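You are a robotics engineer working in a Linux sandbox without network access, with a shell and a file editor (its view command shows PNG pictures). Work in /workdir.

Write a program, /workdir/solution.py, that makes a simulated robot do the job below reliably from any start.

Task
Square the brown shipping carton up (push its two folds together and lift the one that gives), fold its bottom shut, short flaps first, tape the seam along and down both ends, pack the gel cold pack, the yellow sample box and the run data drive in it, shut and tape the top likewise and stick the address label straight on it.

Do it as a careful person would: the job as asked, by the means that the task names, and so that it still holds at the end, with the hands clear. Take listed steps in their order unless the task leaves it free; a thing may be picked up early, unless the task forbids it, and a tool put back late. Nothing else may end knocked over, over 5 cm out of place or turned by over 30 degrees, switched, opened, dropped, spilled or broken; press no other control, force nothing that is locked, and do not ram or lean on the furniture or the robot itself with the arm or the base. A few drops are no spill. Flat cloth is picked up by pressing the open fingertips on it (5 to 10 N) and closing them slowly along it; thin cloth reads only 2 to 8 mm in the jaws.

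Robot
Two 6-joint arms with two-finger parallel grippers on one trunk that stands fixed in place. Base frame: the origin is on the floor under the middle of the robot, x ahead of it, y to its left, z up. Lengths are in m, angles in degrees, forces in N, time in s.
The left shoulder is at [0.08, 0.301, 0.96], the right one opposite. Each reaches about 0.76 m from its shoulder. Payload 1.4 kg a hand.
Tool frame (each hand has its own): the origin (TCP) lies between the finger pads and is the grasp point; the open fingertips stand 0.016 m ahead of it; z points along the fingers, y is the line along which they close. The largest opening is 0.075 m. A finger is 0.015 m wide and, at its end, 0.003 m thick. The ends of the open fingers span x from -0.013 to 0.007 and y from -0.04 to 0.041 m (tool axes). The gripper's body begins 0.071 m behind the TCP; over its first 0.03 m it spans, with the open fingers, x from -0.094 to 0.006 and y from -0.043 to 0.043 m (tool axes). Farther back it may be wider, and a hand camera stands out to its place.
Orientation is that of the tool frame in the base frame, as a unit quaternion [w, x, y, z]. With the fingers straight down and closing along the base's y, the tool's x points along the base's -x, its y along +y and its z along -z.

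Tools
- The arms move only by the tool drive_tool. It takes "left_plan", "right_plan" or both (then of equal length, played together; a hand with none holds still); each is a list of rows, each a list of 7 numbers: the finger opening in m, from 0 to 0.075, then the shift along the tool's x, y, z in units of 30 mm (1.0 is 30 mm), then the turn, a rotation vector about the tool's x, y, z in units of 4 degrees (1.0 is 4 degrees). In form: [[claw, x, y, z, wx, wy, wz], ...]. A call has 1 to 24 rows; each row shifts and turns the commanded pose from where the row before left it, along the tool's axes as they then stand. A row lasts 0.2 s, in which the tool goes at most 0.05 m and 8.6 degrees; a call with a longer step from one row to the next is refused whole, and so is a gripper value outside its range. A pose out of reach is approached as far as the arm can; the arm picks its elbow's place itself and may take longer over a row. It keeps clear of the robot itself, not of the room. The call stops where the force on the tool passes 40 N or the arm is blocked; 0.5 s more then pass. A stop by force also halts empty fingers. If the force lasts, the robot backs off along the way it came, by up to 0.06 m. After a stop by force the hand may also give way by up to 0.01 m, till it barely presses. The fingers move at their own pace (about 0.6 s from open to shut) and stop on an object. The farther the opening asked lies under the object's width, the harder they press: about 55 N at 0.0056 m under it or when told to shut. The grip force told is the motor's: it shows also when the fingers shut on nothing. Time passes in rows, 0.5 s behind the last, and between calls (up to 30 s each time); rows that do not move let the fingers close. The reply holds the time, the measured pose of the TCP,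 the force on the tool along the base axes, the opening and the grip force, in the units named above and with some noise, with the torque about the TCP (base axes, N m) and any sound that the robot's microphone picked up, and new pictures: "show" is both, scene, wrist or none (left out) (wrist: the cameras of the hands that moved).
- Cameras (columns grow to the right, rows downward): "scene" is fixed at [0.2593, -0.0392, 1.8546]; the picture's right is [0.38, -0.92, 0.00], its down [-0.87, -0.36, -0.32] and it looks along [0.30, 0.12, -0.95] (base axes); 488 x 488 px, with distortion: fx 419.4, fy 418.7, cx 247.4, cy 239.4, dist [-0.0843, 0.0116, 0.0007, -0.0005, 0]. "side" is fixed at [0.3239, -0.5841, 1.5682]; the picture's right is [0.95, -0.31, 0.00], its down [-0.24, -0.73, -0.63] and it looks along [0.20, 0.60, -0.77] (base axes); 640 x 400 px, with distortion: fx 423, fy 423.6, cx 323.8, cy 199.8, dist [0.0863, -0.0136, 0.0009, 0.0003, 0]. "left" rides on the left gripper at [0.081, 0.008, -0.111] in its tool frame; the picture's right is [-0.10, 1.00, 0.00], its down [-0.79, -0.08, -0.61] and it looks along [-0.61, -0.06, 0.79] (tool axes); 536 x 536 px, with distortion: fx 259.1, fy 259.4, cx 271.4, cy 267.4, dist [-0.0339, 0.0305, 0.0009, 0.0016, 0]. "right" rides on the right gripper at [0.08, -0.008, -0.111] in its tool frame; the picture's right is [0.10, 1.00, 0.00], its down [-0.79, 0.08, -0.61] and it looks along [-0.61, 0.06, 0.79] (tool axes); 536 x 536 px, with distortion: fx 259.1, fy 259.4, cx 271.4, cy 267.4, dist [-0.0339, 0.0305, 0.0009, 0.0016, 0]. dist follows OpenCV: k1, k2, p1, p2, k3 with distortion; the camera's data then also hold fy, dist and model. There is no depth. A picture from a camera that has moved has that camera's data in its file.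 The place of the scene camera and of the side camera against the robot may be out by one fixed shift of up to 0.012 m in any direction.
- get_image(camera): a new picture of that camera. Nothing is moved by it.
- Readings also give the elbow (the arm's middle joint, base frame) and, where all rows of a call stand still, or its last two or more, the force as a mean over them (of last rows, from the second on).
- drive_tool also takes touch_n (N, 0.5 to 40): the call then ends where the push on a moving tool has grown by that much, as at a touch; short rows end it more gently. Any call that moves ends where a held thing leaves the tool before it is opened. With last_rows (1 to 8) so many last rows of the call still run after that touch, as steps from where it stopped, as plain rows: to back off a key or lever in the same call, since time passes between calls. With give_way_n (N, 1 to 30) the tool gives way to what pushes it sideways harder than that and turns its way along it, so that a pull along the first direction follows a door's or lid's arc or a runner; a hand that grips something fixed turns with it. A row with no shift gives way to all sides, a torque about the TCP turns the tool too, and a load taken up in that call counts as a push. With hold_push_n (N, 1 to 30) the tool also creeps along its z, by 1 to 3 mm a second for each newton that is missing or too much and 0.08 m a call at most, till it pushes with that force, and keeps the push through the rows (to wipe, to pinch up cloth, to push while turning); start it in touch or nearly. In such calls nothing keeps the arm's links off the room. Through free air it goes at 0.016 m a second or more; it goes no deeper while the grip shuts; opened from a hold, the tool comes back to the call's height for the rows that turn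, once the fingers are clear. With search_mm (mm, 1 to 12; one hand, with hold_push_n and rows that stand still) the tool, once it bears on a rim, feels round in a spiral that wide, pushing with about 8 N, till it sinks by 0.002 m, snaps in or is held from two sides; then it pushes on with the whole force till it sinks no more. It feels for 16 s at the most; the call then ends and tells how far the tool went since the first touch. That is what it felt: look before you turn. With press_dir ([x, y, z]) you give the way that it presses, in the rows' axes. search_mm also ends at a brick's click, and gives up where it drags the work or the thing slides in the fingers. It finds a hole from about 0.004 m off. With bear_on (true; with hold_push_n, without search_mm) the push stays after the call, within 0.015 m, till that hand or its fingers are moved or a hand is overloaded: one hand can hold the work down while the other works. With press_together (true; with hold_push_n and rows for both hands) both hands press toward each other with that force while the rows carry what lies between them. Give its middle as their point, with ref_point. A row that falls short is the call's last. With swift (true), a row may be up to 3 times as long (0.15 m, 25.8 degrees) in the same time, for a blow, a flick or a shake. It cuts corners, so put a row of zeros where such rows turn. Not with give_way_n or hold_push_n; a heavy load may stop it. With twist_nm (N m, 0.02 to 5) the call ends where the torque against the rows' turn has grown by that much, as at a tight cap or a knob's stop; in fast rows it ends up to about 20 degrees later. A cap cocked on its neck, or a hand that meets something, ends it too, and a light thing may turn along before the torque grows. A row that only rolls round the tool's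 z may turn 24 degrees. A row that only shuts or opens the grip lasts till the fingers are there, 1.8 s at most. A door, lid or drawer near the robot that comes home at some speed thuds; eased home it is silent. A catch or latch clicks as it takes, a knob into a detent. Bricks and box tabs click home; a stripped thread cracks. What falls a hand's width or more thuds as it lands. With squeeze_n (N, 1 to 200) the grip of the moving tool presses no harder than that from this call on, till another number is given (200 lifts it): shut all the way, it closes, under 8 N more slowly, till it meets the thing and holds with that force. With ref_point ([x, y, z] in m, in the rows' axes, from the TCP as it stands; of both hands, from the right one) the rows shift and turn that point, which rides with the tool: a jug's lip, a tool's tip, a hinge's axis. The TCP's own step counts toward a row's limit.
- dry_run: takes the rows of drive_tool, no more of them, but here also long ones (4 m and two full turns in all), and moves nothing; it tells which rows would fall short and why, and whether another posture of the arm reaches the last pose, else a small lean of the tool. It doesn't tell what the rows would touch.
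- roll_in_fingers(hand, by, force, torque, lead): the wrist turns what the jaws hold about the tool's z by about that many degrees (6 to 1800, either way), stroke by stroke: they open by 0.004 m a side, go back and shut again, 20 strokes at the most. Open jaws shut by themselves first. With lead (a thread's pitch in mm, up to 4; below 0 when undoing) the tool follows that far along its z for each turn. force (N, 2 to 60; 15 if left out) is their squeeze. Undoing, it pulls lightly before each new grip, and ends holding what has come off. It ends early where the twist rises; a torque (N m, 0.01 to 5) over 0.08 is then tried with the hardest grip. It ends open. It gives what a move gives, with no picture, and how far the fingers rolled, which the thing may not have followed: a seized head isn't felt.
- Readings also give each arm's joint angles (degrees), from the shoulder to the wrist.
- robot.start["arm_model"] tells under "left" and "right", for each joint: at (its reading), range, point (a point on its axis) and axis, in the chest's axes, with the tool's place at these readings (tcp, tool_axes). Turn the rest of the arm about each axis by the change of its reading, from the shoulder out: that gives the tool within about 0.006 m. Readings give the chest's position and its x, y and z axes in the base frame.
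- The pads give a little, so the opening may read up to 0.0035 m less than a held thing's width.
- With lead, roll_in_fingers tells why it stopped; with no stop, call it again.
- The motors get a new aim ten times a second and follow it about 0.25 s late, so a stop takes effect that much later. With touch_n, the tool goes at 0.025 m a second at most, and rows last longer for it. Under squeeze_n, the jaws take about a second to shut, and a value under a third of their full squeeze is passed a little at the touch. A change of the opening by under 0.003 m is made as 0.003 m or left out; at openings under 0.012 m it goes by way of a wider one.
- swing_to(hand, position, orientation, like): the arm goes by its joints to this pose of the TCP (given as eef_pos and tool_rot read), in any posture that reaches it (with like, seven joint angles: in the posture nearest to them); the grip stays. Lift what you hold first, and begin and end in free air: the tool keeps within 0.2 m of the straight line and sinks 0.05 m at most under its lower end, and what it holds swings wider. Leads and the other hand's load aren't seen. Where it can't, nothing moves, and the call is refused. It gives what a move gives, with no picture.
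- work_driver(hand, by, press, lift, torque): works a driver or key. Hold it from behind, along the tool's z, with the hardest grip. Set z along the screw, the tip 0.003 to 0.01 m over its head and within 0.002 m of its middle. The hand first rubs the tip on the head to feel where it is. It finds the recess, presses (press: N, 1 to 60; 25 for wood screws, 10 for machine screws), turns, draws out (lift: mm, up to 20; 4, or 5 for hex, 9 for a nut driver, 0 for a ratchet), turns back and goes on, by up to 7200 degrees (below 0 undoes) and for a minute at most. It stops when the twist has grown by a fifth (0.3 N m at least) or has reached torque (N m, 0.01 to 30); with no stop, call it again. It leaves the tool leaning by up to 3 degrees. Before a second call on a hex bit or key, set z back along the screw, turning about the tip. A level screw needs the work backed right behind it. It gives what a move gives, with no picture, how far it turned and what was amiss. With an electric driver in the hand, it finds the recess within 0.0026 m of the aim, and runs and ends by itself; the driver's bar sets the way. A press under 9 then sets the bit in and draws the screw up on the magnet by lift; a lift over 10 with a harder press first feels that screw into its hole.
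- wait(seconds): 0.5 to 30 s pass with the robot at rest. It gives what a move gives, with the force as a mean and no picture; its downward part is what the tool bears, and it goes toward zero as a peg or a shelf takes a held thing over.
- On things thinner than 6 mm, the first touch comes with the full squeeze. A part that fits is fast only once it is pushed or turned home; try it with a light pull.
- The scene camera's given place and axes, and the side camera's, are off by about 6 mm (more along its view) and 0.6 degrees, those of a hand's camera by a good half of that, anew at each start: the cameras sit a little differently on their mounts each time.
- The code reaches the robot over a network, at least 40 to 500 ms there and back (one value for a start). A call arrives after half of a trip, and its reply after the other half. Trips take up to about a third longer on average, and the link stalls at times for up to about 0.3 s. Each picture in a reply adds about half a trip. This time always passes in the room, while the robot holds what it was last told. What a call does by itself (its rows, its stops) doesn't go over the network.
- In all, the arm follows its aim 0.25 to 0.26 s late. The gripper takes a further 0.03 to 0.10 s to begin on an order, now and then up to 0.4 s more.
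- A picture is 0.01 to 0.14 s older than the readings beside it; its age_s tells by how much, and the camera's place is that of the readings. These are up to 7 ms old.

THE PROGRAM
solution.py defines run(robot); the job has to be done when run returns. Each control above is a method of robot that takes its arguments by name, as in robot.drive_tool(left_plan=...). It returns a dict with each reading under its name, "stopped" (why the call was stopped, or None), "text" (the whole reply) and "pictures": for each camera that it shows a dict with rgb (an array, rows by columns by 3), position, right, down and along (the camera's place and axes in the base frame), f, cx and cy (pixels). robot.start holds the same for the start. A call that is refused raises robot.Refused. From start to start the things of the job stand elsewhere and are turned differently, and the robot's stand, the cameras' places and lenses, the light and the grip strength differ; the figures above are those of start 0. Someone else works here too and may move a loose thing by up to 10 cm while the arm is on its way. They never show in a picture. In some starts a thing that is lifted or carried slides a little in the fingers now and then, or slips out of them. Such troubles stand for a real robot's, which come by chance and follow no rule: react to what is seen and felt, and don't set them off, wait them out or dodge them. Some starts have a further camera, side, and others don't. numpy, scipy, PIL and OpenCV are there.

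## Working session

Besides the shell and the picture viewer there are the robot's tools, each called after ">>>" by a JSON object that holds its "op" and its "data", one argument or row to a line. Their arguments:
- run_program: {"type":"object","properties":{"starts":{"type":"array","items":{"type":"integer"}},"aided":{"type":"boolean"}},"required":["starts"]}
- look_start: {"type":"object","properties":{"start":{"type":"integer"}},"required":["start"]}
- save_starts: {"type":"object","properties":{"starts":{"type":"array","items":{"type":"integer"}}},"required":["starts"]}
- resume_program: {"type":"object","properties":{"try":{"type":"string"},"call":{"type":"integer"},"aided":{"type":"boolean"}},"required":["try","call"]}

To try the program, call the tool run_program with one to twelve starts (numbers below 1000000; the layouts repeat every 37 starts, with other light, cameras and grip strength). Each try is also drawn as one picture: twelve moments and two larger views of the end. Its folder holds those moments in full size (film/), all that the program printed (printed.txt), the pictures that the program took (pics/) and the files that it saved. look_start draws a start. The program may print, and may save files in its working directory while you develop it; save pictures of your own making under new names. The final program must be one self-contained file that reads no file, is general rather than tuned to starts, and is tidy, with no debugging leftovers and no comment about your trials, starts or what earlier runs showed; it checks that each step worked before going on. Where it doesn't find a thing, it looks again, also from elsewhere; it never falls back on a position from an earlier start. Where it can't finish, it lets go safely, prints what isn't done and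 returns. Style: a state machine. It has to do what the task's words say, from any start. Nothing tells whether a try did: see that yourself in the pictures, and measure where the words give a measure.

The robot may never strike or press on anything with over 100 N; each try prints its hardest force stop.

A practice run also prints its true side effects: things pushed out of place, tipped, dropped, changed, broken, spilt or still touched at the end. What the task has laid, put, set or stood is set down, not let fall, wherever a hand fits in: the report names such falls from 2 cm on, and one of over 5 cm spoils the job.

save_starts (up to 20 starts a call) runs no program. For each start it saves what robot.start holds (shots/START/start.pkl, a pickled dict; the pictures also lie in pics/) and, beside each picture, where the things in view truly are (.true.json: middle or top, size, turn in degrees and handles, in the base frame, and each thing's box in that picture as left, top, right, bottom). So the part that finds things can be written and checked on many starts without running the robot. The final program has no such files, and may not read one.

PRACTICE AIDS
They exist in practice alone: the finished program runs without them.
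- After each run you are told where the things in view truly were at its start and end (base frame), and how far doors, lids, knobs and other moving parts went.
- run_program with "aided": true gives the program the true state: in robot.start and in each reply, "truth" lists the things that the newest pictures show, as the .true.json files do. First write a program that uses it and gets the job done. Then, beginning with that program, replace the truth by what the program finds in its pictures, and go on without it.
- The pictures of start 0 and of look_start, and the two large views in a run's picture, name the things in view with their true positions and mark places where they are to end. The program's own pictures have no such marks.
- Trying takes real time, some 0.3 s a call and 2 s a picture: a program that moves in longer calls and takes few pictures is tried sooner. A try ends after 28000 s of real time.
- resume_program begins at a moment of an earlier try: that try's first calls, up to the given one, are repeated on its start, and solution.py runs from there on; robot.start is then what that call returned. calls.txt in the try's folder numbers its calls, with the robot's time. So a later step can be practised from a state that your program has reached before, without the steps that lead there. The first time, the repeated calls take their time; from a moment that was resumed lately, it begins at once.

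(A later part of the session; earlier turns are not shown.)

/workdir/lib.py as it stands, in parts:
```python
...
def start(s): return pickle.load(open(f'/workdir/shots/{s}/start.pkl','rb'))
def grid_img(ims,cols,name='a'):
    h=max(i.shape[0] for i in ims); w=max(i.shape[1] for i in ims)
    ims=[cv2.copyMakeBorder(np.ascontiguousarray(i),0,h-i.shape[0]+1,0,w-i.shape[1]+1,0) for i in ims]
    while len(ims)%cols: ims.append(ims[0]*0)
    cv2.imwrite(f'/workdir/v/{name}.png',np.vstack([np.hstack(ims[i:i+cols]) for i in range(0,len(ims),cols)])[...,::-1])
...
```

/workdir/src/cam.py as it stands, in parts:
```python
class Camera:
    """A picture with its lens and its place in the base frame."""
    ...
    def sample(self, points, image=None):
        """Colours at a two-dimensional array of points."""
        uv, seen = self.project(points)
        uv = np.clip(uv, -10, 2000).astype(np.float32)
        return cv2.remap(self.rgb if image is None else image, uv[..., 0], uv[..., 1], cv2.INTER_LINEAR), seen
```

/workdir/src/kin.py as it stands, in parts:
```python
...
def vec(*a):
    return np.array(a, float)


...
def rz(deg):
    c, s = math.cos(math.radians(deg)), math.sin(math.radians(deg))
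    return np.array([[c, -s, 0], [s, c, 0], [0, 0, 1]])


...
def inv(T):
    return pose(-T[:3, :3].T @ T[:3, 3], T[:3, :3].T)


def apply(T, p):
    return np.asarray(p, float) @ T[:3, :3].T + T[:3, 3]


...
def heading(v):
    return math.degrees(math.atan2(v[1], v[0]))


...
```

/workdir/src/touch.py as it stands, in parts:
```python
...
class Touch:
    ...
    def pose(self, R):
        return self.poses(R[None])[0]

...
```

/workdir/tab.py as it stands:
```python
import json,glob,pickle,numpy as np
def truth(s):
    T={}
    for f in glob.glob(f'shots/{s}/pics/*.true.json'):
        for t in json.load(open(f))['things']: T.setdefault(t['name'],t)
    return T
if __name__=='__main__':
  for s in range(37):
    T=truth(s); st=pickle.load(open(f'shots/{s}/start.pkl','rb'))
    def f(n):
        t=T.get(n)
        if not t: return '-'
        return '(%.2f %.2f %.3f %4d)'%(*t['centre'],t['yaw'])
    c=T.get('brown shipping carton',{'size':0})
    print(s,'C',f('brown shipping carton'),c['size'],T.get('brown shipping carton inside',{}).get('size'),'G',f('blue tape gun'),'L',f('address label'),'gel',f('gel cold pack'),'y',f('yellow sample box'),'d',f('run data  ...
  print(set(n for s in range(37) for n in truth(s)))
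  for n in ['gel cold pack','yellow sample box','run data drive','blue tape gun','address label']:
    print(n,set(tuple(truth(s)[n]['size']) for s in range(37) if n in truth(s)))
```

>>> {"op": "run_program", "data": {
  "starts": [3,9,28],
  "aided": true
}}

```text
start 3: the program ran to its end; ended at 221 s after 134 calls; force stops 0; side effects: none; picture: runs/048_start3/film.png
truly, at the start (base frame, m): brown shipping carton middle [0.489, 0.168, 0.742], turned -91.0 degrees; gel cold pack middle [0.426, 0.609, 0.757], turned -134.0 degrees; brown shipping carton inside top [0.444, 0.168, 0.828], turned -91.0 degrees; yellow sample box middle [0.485, 0.538, 0.765], turned -137.0 degrees; run data drive middle [0.544, 0.467, 0.754], turned -141.0 degrees; address label middle [0.391, -0.358, 0.821], turned -88.0 degrees; brown shipping carton back bottom flap middle [0.392, -0.001, 0.752], turned to 0.0 degrees (shut 90.0, open 0.0); brown shipping carton right bottom flap middle [0.396, -0.036, 0.745], turned to -0.0 degrees (shut 90.0, open 0.0); brown shipping carton front bottom flap middle [0.395, 0.169, 0.742], turned to 0.0 degrees (shut 90.0, open 0.0); brown shipping carton back wall middle [0.486, -0.002, 0.752], turned to 178.0 degrees (shut 90.0, open 0.0); brown shipping carton left bottom flap middle [0.399, 0.204, 0.749], turned to 0.0 degrees (shut 90.0, open 0.0); blue tape gun middle [0.43, -0.203, 0.774], turned 12.0 degrees; brown shipping carton left wall middle [0.489, 0.203, 0.749], turned to 2.0 degrees (shut 90.0, open 0.0); brown shipping carton back top flap middle [0.58, -0.004, 0.752], turned to 0.0 degrees (shut 90.0, open 0.0); outgoing goods board middle [0.485, 0.538, 0.742], turned -140.0 degrees; brown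 shipping carton front top flap middle [0.583, 0.166, 0.742], turned to 0.0 degrees (shut 90.0, open 0.0)
truly, at the end (base frame, m): brown shipping carton middle [0.489, 0.168, 0.742], turned -91.0 degrees; gel cold pack middle [0.426, 0.609, 0.757], turned -134.0 degrees; brown shipping carton inside top [0.444, 0.168, 0.828], turned -91.0 degrees; yellow sample box middle [0.485, 0.538, 0.765], turned -137.0 degrees; run data drive middle [0.544, 0.467, 0.754], turned -141.0 degrees; address label middle [0.391, -0.358, 0.821], turned -88.0 degrees; brown shipping carton back bottom flap middle [0.392, -0.001, 0.752], turned to 0.0 degrees (shut 90.0, open 0.0); brown shipping carton right bottom flap middle [0.396, -0.036, 0.745], turned to -0.0 degrees (shut 90.0, open 0.0); brown shipping carton back wall middle [0.486, -0.002, 0.752], turned to 178.0 degrees (shut 90.0, open 0.0); blue tape gun middle [0.43, -0.203, 0.774], turned 12.0 degrees; brown shipping carton front bottom flap middle [0.395, 0.169, 0.742], turned to 0.0 degrees (shut 90.0, open 0.0); brown shipping carton left bottom flap middle [0.399, 0.204, 0.749], turned to 0.0 degrees (shut 90.0, open 0.0); outgoing goods board middle [0.485, 0.538, 0.742], turned -140.0 degrees; brown shipping carton back top flap middle [0.58, -0.004, 0.752], turned to 0.0 degrees (shut 90.0, open 0.0); packing tool board middle [0.443, -0.281, 0.742], turned -88.0 degrees; brown shipping carton left wall middle [0.489, 0.203, 0.749], turned to 2.0 degrees (shut 90.0, open 0.0)
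truly, parts that move: brown shipping carton back bottom flap turns from 90 (shut) to 0 (open) degrees: 0 at the start, 0 to 0 on the way, 0 at the end; brown shipping carton right bottom flap turns from 90 (shut) to 0 (open) degrees: -0 at the start, -0 to -0 on the way, -0 at the end; brown shipping carton front bottom flap turns from 90 (shut) to 0 (open) degrees: 0 at the start, 0 to 0 on the way, 0 at the end; brown shipping carton back wall turns from 90 (shut) to 0 (open) degrees: 178 at the start, 178 to 178 on the way, 178 at the end; brown shipping carton left bottom flap turns from 90 (shut) to 0 (open) degrees: 0 at the start, 0 to 0 on the way, 0 at the end; brown shipping carton left wall turns from 90 (shut) to 0 (open) degrees: 2 at the start, 2 to 2 on the way, 2 at the end; brown shipping carton back top flap turns from 90 (shut) to 0 (open) degrees: 0 at the start, 0 to 0 on the way, 0 at the end; brown shipping carton front top flap turns from 90 (shut) to 0 (open) degrees: 0 at the start, 0 to 0 on the way, 0 at the end

start 9: the program ran to its end; ended at 222 s after 133 calls; force stops 0; side effects: none; picture: runs/048_start9/film.png
truly, at the start (base frame, m): brown shipping carton middle [0.45, -0.016, 0.742], turned -91.0 degrees; gel cold pack middle [0.51, 0.203, 0.757], turned 25.0 degrees; brown shipping carton inside top [0.406, -0.015, 0.828], turned -91.0 degrees; yellow sample box middle [0.481, 0.29, 0.765], turned 21.0 degrees; run data drive middle [0.453, 0.378, 0.754], turned 17.0 degrees; address label middle [0.33, -0.529, 0.821], turned -94.0 degrees; brown shipping carton back bottom flap middle [0.353, -0.184, 0.752], turned to 0.0 degrees (shut 90.0, open 0.0); brown shipping carton front bottom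 flap middle [0.356, -0.014, 0.742], turned to 0.0 degrees (shut 90.0, open 0.0); brown shipping carton left bottom flap middle [0.361, 0.021, 0.749], turned to 0.0 degrees (shut 90.0, open 0.0); brown shipping carton back wall middle [0.447, -0.185, 0.752], turned to 178.0 degrees (shut 90.0, open 0.0); brown shipping carton left wall middle [0.451, 0.019, 0.749], turned to 2.0 degrees (shut 90.0, open 0.0); brown shipping carton back top flap middle [0.54, -0.187, 0.752], turned to 0.0 degrees (shut 90.0, open 0.0); brown shipping carton front top flap middle [0.544, -0.018, 0.742], turned to 0.0 degrees (shut 90.0, open 0.0); brown shipping carton left top flap middle [0.541, 0.018, 0.749], turned to 0.0 degrees (shut 90.0, open 0.0); blue tape gun middle [0.384, -0.378, 0.774], turned 6.0 degrees; outgoing goods board middle [0.481, 0.29, 0.742], turned 18.0 degrees
truly, at the end (base frame, m): brown shipping carton middle [0.45, -0.016, 0.742], turned -91.0 degrees; gel cold pack middle [0.51, 0.203, 0.757], turned 25.0 degrees; brown shipping carton inside top [0.406, -0.015, 0.828], turned -91.0 degrees; yellow sample box middle [0.481, 0.29, 0.765], turned 21.0 degrees; run data drive middle [0.453, 0.378, 0.754], turned 17.0 degrees; address label middle [0.33, -0.529, 0.821], turned -94.0 degrees; brown shipping carton left bottom flap middle [0.361, 0.021, 0.749], turned to 0.0 degrees (shut 90.0, open 0.0); brown shipping carton front bottom flap middle [0.356, -0.014, 0.742], turned to 0.0 degrees (shut 90.0, open 0.0); brown shipping carton left wall middle [0.451, 0.019, 0.749], turned to 2.0 degrees (shut 90.0, open 0.0); brown shipping carton left top flap middle [0.541, 0.018, 0.749], turned to 0.0 degrees (shut 90.0, open 0.0); brown shipping carton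 front top flap middle [0.544, -0.018, 0.742], turned to 0.0 degrees (shut 90.0, open 0.0); brown shipping carton back bottom flap middle [0.353, -0.184, 0.752], turned to 0.0 degrees (shut 90.0, open 0.0); brown shipping carton back wall middle [0.447, -0.185, 0.752], turned to 178.0 degrees (shut 90.0, open 0.0); brown shipping carton back top flap middle [0.54, -0.187, 0.752], turned to 0.0 degrees (shut 90.0, open 0.0); outgoing goods board middle [0.481, 0.29, 0.742], turned 18.0 degrees; blue tape gun middle [0.384, -0.378, 0.774], turned 6.0 degrees
truly, parts that move: brown shipping carton back bottom flap turns from 90 (shut) to 0 (open) degrees: 0 at the start, 0 to 0 on the way, 0 at the end; brown shipping carton front bottom flap turns from 90 (shut) to 0 (open) degrees: 0 at the start, 0 to 0 on the way, 0 at the end; brown shipping carton left bottom flap turns from 90 (shut) to 0 (open) degrees: 0 at the start, 0 to 0 on the way, 0 at the end; brown shipping carton back wall turns from 90 (shut) to 0 (open) degrees: 178 at the start, 178 to 178 on the way, 178 at the end; brown shipping carton left wall turns from 90 (shut) to 0 (open) degrees: 2 at the start, 2 to 2 on the way, 2 at the end; brown shipping carton back top flap turns from 90 (shut) to 0 (open) degrees: 0 at the start, 0 to 0 on the way, 0 at the end; brown shipping carton front top flap turns from 90 (shut) to 0 (open) degrees: 0 at the start, 0 to 0 on the way, 0 at the end; brown shipping carton left top flap turns from 90 (shut) to 0 (open) degrees: 0 at the start, 0 to 0 on the way, 0 at the end

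start 28: the program ran to its end; ended at 228 s after 136 calls; force stops 0; side effects: none; picture: runs/048_start28/film.png
truly, at the start (base frame, m): brown shipping carton middle [0.4, 0.091, 0.742], turned -69.0 degrees; gel cold pack middle [0.369, 0.459, 0.757], turned -107.0 degrees; brown shipping carton inside top [0.359, 0.075, 0.828], turned -69.0 degrees; yellow sample box middle [0.453, 0.422, 0.765], turned -111.0 degrees; run data drive middle [0.537, 0.385, 0.754], turned -115.0 degrees; address label middle [0.386, -0.455, 0.821], turned -80.0 degrees; brown shipping carton front bottom flap middle [0.313, 0.057, 0.742], turned to 0.0 degrees (shut 90.0, open 0.0); brown shipping carton back bottom flap middle [0.374, -0.101, 0.752], turned to 0.0 degrees (shut 90.0, open 0.0); brown shipping carton left bottom flap middle [0.304, 0.092, 0.749], turned to 0.0 degrees (shut 90.0, open 0.0); brown shipping carton right bottom flap middle [0.39, -0.132, 0.745], turned to -0.0 degrees (shut 90.0, open 0.0); brown shipping carton back wall middle [0.462, -0.067, 0.752], turned to 178.0 degrees (shut 90.0, open 0.0); brown shipping carton left wall middle [0.388, 0.124, 0.749], turned to 2.0 degrees (shut 90.0, open 0.0); blue tape gun middle [0.404, -0.296, 0.774], turned 20.0 degrees; brown shipping carton front top flap middle [0.488, 0.125, 0.742], turned to 0.0 degrees (shut 90.0, open 0.0); brown shipping carton back top flap middle [0.549, -0.033, 0.752], turned to 0.0 degrees (shut 90.0, open 0.0); brown shipping carton left top flap middle [0.472, 0.156, 0.749], turned to 0.0 degrees (shut 90.0, open 0.0)
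truly, at the end (base frame, m): brown shipping carton middle [0.4, 0.091, 0.742], turned -69.0 degrees; gel cold pack middle [0.369, 0.459, 0.757], turned -107.0 degrees; brown shipping carton inside top [0.359, 0.075, 0.828], turned -69.0 degrees; yellow sample box middle [0.453, 0.422, 0.765], turned -111.0 degrees; run data drive middle [0.537, 0.385, 0.754], turned -115.0 degrees; address label middle [0.386, -0.455, 0.821], turned -80.0 degrees; brown shipping carton left bottom flap middle [0.304, 0.092, 0.749], turned to 0.0 degrees (shut 90.0, open 0.0); brown shipping carton front bottom flap middle [0.313, 0.057, 0.742], turned to 0.0 degrees (shut 90.0, open 0.0); brown shipping carton back bottom flap middle [0.374, -0.101, 0.752], turned to 0.0 degrees (shut 90.0, open 0.0); brown shipping carton left wall middle [0.388, 0.124, 0.749], turned to 2.0 degrees (shut 90.0, open 0.0); brown shipping carton right bottom flap middle [0.39, -0.132, 0.745], turned to -0.0 degrees (shut 90.0, open 0.0); brown shipping carton back wall middle [0.462, -0.067, 0.752], turned to 178.0 degrees (shut 90.0, open 0.0); brown shipping carton left top flap middle [0.472, 0.156, 0.749], turned to 0.0 degrees (shut 90.0, open 0.0); brown shipping carton front top flap middle [0.488, 0.125, 0.742], turned to 0.0 degrees (shut 90.0, open 0.0); brown shipping carton back top flap middle [0.549, -0.033, 0.752], turned to 0.0 degrees (shut 90.0, open 0.0); blue tape gun middle [0.404, -0.296, 0.774], turned 20.0 degrees
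truly, parts that move: brown shipping carton front bottom flap turns from 90 (shut) to 0 (open) degrees: 0 at the start, 0 to 0 on the way, 0 at the end; brown shipping carton back bottom flap turns from 90 (shut) to 0 (open) degrees: 0 at the start, 0 to 0 on the way, 0 at the end; brown shipping carton left bottom flap turns from 90 (shut) to 0 (open) degrees: 0 at the start, 0 to 0 on the way, 0 at the end; brown shipping carton right bottom flap turns from 90 (shut) to 0 (open) degrees: -0 at the start, -0 to -0 on the way, -0 at the end; brown shipping carton back wall turns from 90 (shut) to 0 (open) degrees: 178 at the start, 178 to 178 on the way, 178 at the end; brown shipping carton left wall turns from 90 (shut) to 0 (open) degrees: 2 at the start, 2 to 2 on the way, 2 at the end; brown shipping carton front top flap turns from 90 (shut) to 0 (open) degrees: 0 at the start, 0 to 0 on the way, 0 at the end; brown shipping carton back top flap turns from 90 (shut) to 0 (open) degrees: 0 at the start, 0 to 0 on the way, 0 at the end
```

```bash
cd /workdir && python3 - <<'EOF'
exec(open('/workdir/lib.py').read())
ims=[]
for s,ids in ((9,(6,10,30,40)),(28,(8,14,33,44))):
  for i in ids:
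    f=glob.glob(f'runs/048_start{s}/p{i:03d}_*.png')[0]; ims.append(cv2.resize(cv2.imread(f)[:420,:,::-1],None,fx=.8,fy=.8))
grid_img(ims,4)
print(start(3)['arm_model']['left'])
EOF
```

```text
{'at': [-57.74, 2.14, 0.0, 107.19, 70.26, 90.56, -57.74], 'range': [[-148.0, 173.0], [-88.0, 118.0], [0.0, 0.0], [2.0, 175.0], [-88.0, 88.0], [2.0, 178.0], [-118.0, 118.0]], 'point': [[0.06, 0.3, -0.0409], [0.0707, 0.3169, 0.0], [0.0707, 0.3169, 0.0], [0.076, 0.3252, 0.2638], [0.21, 0.5375, 0.2393], [0.2313, 0.5714, 0.1656], [0.2101, 0.5384, 0.13]], 'axis': [[0.0, 0.0, -1.0], [-0.8456, 0.5338, 0.0], [0.0, 0.0, 0.0], [-0.8456, 0.5338, 0.0], [-0.8456, 0.5338, 0.0], [0.5338, 0.8456, 0.0072], [0.0044, -0.0113, 0.9999]], 'slides': [False, False, False, False, False, False, False], 'tcp': [0.1655, 0.5399, -0.0008], 'tool_axes': [[-1.0, 0.0, 0.0044], [0.0, 0.9999, 0.0113], [-0.0044, 0.0113, -0.9999]]}
```

View /workdir/v/a.png

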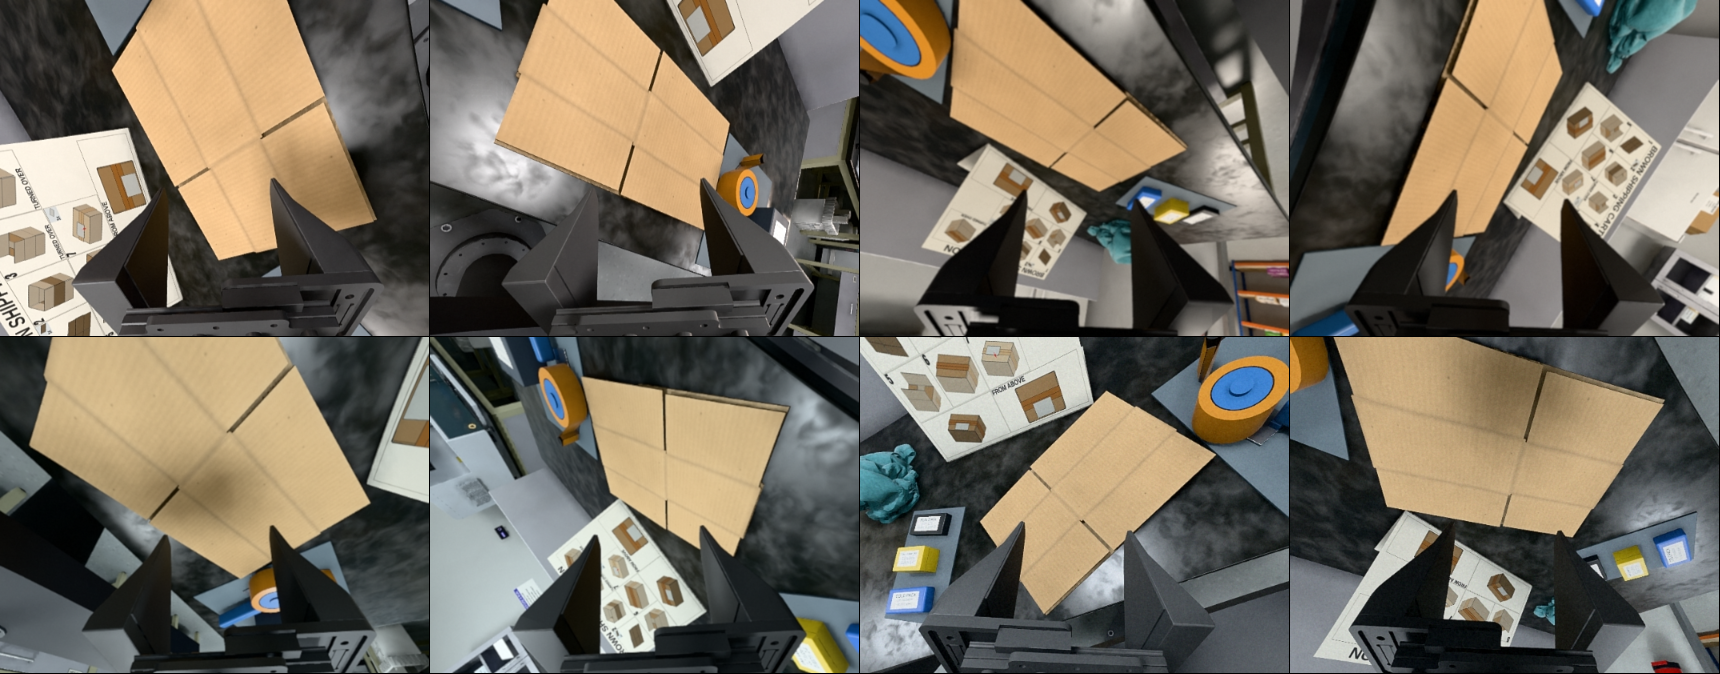

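```bash
cd /workdir && python3 - <<'EOF'
exec(open('/workdir/lib.py').read())
def balanced(rgb):
    im=cv2.GaussianBlur(rgb.astype(np.float32),(0,0),0.7); p=im[::4,::4].reshape(-1,3); hi=p.max(1)
    p=p[(hi>40)&(hi<235)&(p.min(1)>0.68*hi)]
    return im/np.median(p/p.mean(1,keepdims=True),0)
S={}; G={}
for s in range(37):
    T=truth(s); P=start(s)['pictures']; c=T['brown shipping carton']
    w=T['brown shipping carton back wall']; yaw=heading(np.array(c['centre'])-w['centre'])-90; F=pose(vec(*c['centre'][:2],.74),rz(yaw))
    for n,t in T.items():
        if 'carton ' in n and 'centre' in t and 'leaflet' not in n:
            for k in ('centre','pivot'): G.setdefault(n[22:]+' '+k,[]).append(apply(inv(F),t[k]))
    for cn in ('scene','side'):
        C=Camera(P[cn]); hsv=cv2.cvtColor(balanced(C.rgb)/255,cv2.COLOR_RGB2HSV)
        v,ok=C.sample(apply(F,np.array([[(x,y,.012) for x in np.linspace(-.1,.1,9)] for y in np.linspace(-.25,.08,9)])),hsv); v=v[ok&(v[...,1]>.2)]
        S.setdefault('card',[]).append(np.median(v,0))
        for n,tests in (('blue tape gun',dict(roll=(15,45,.62),handle=(195,235,.4))),('gel cold pack',dict(gel=(200,240,.4))),('yellow sample box',dict(yellow=(42,65,.4))),('outgoing goods board',dict(board=(185,225,.05)))):
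            if n not in T: continue
            t=T[n]; v,ok=C.sample(apply(pose(t['centre'],rz(t['yaw'])),np.array([[(x,y,.3) for x in np.linspace(-.5,.5,25)] for y in np.linspace(-.5,.5,15)])*t['size']),hsv); v=v[ok]
            for k,(a,b,sm) in tests.items():
                u=v[(v[:,0]>a)&(v[:,0]<b)&(v[:,1]>sm)]
                if len(u)>10: S.setdefault(k,[]).append(np.median(u,0))
for k,v in S.items(): print(k,len(v),np.percentile(v,[0,10,50,90,100],axis=0).T.round(2).tolist())
for k,v in G.items(): print(k,len(v),(np.mean(v,0)*1000).round(1),(np.std(v,0)*1000).round(1))
EOF
```

```text
Traceback (most recent call last):
  File "<stdin>", line 9, in <module>
KeyError: 'brown shipping carton back wall'
```

```bash
cd /workdir && ls && wc -l src/*.py lib.py
```

```text
__pycache__
b.sh
crop.py
l.sh
lay.py
lib.py
m.sh
mock.py
mont.py
old
ortho.py
pics
r.sh
runs
shots
solution.py
src
start0
tab.py
v
   43 src/cam.py
    8 src/e20.py
   22 src/e21.py
   30 src/e22.py
   19 src/e23.py
   19 src/e24.py
   18 src/e25.py
  172 src/kin.py
  211 src/rig.py
   94 src/room.py
  117 src/touch.py
   73 src/x0.py
   29 src/x1.py
   45 src/x2.py
   24 lib.py
  924 total
```

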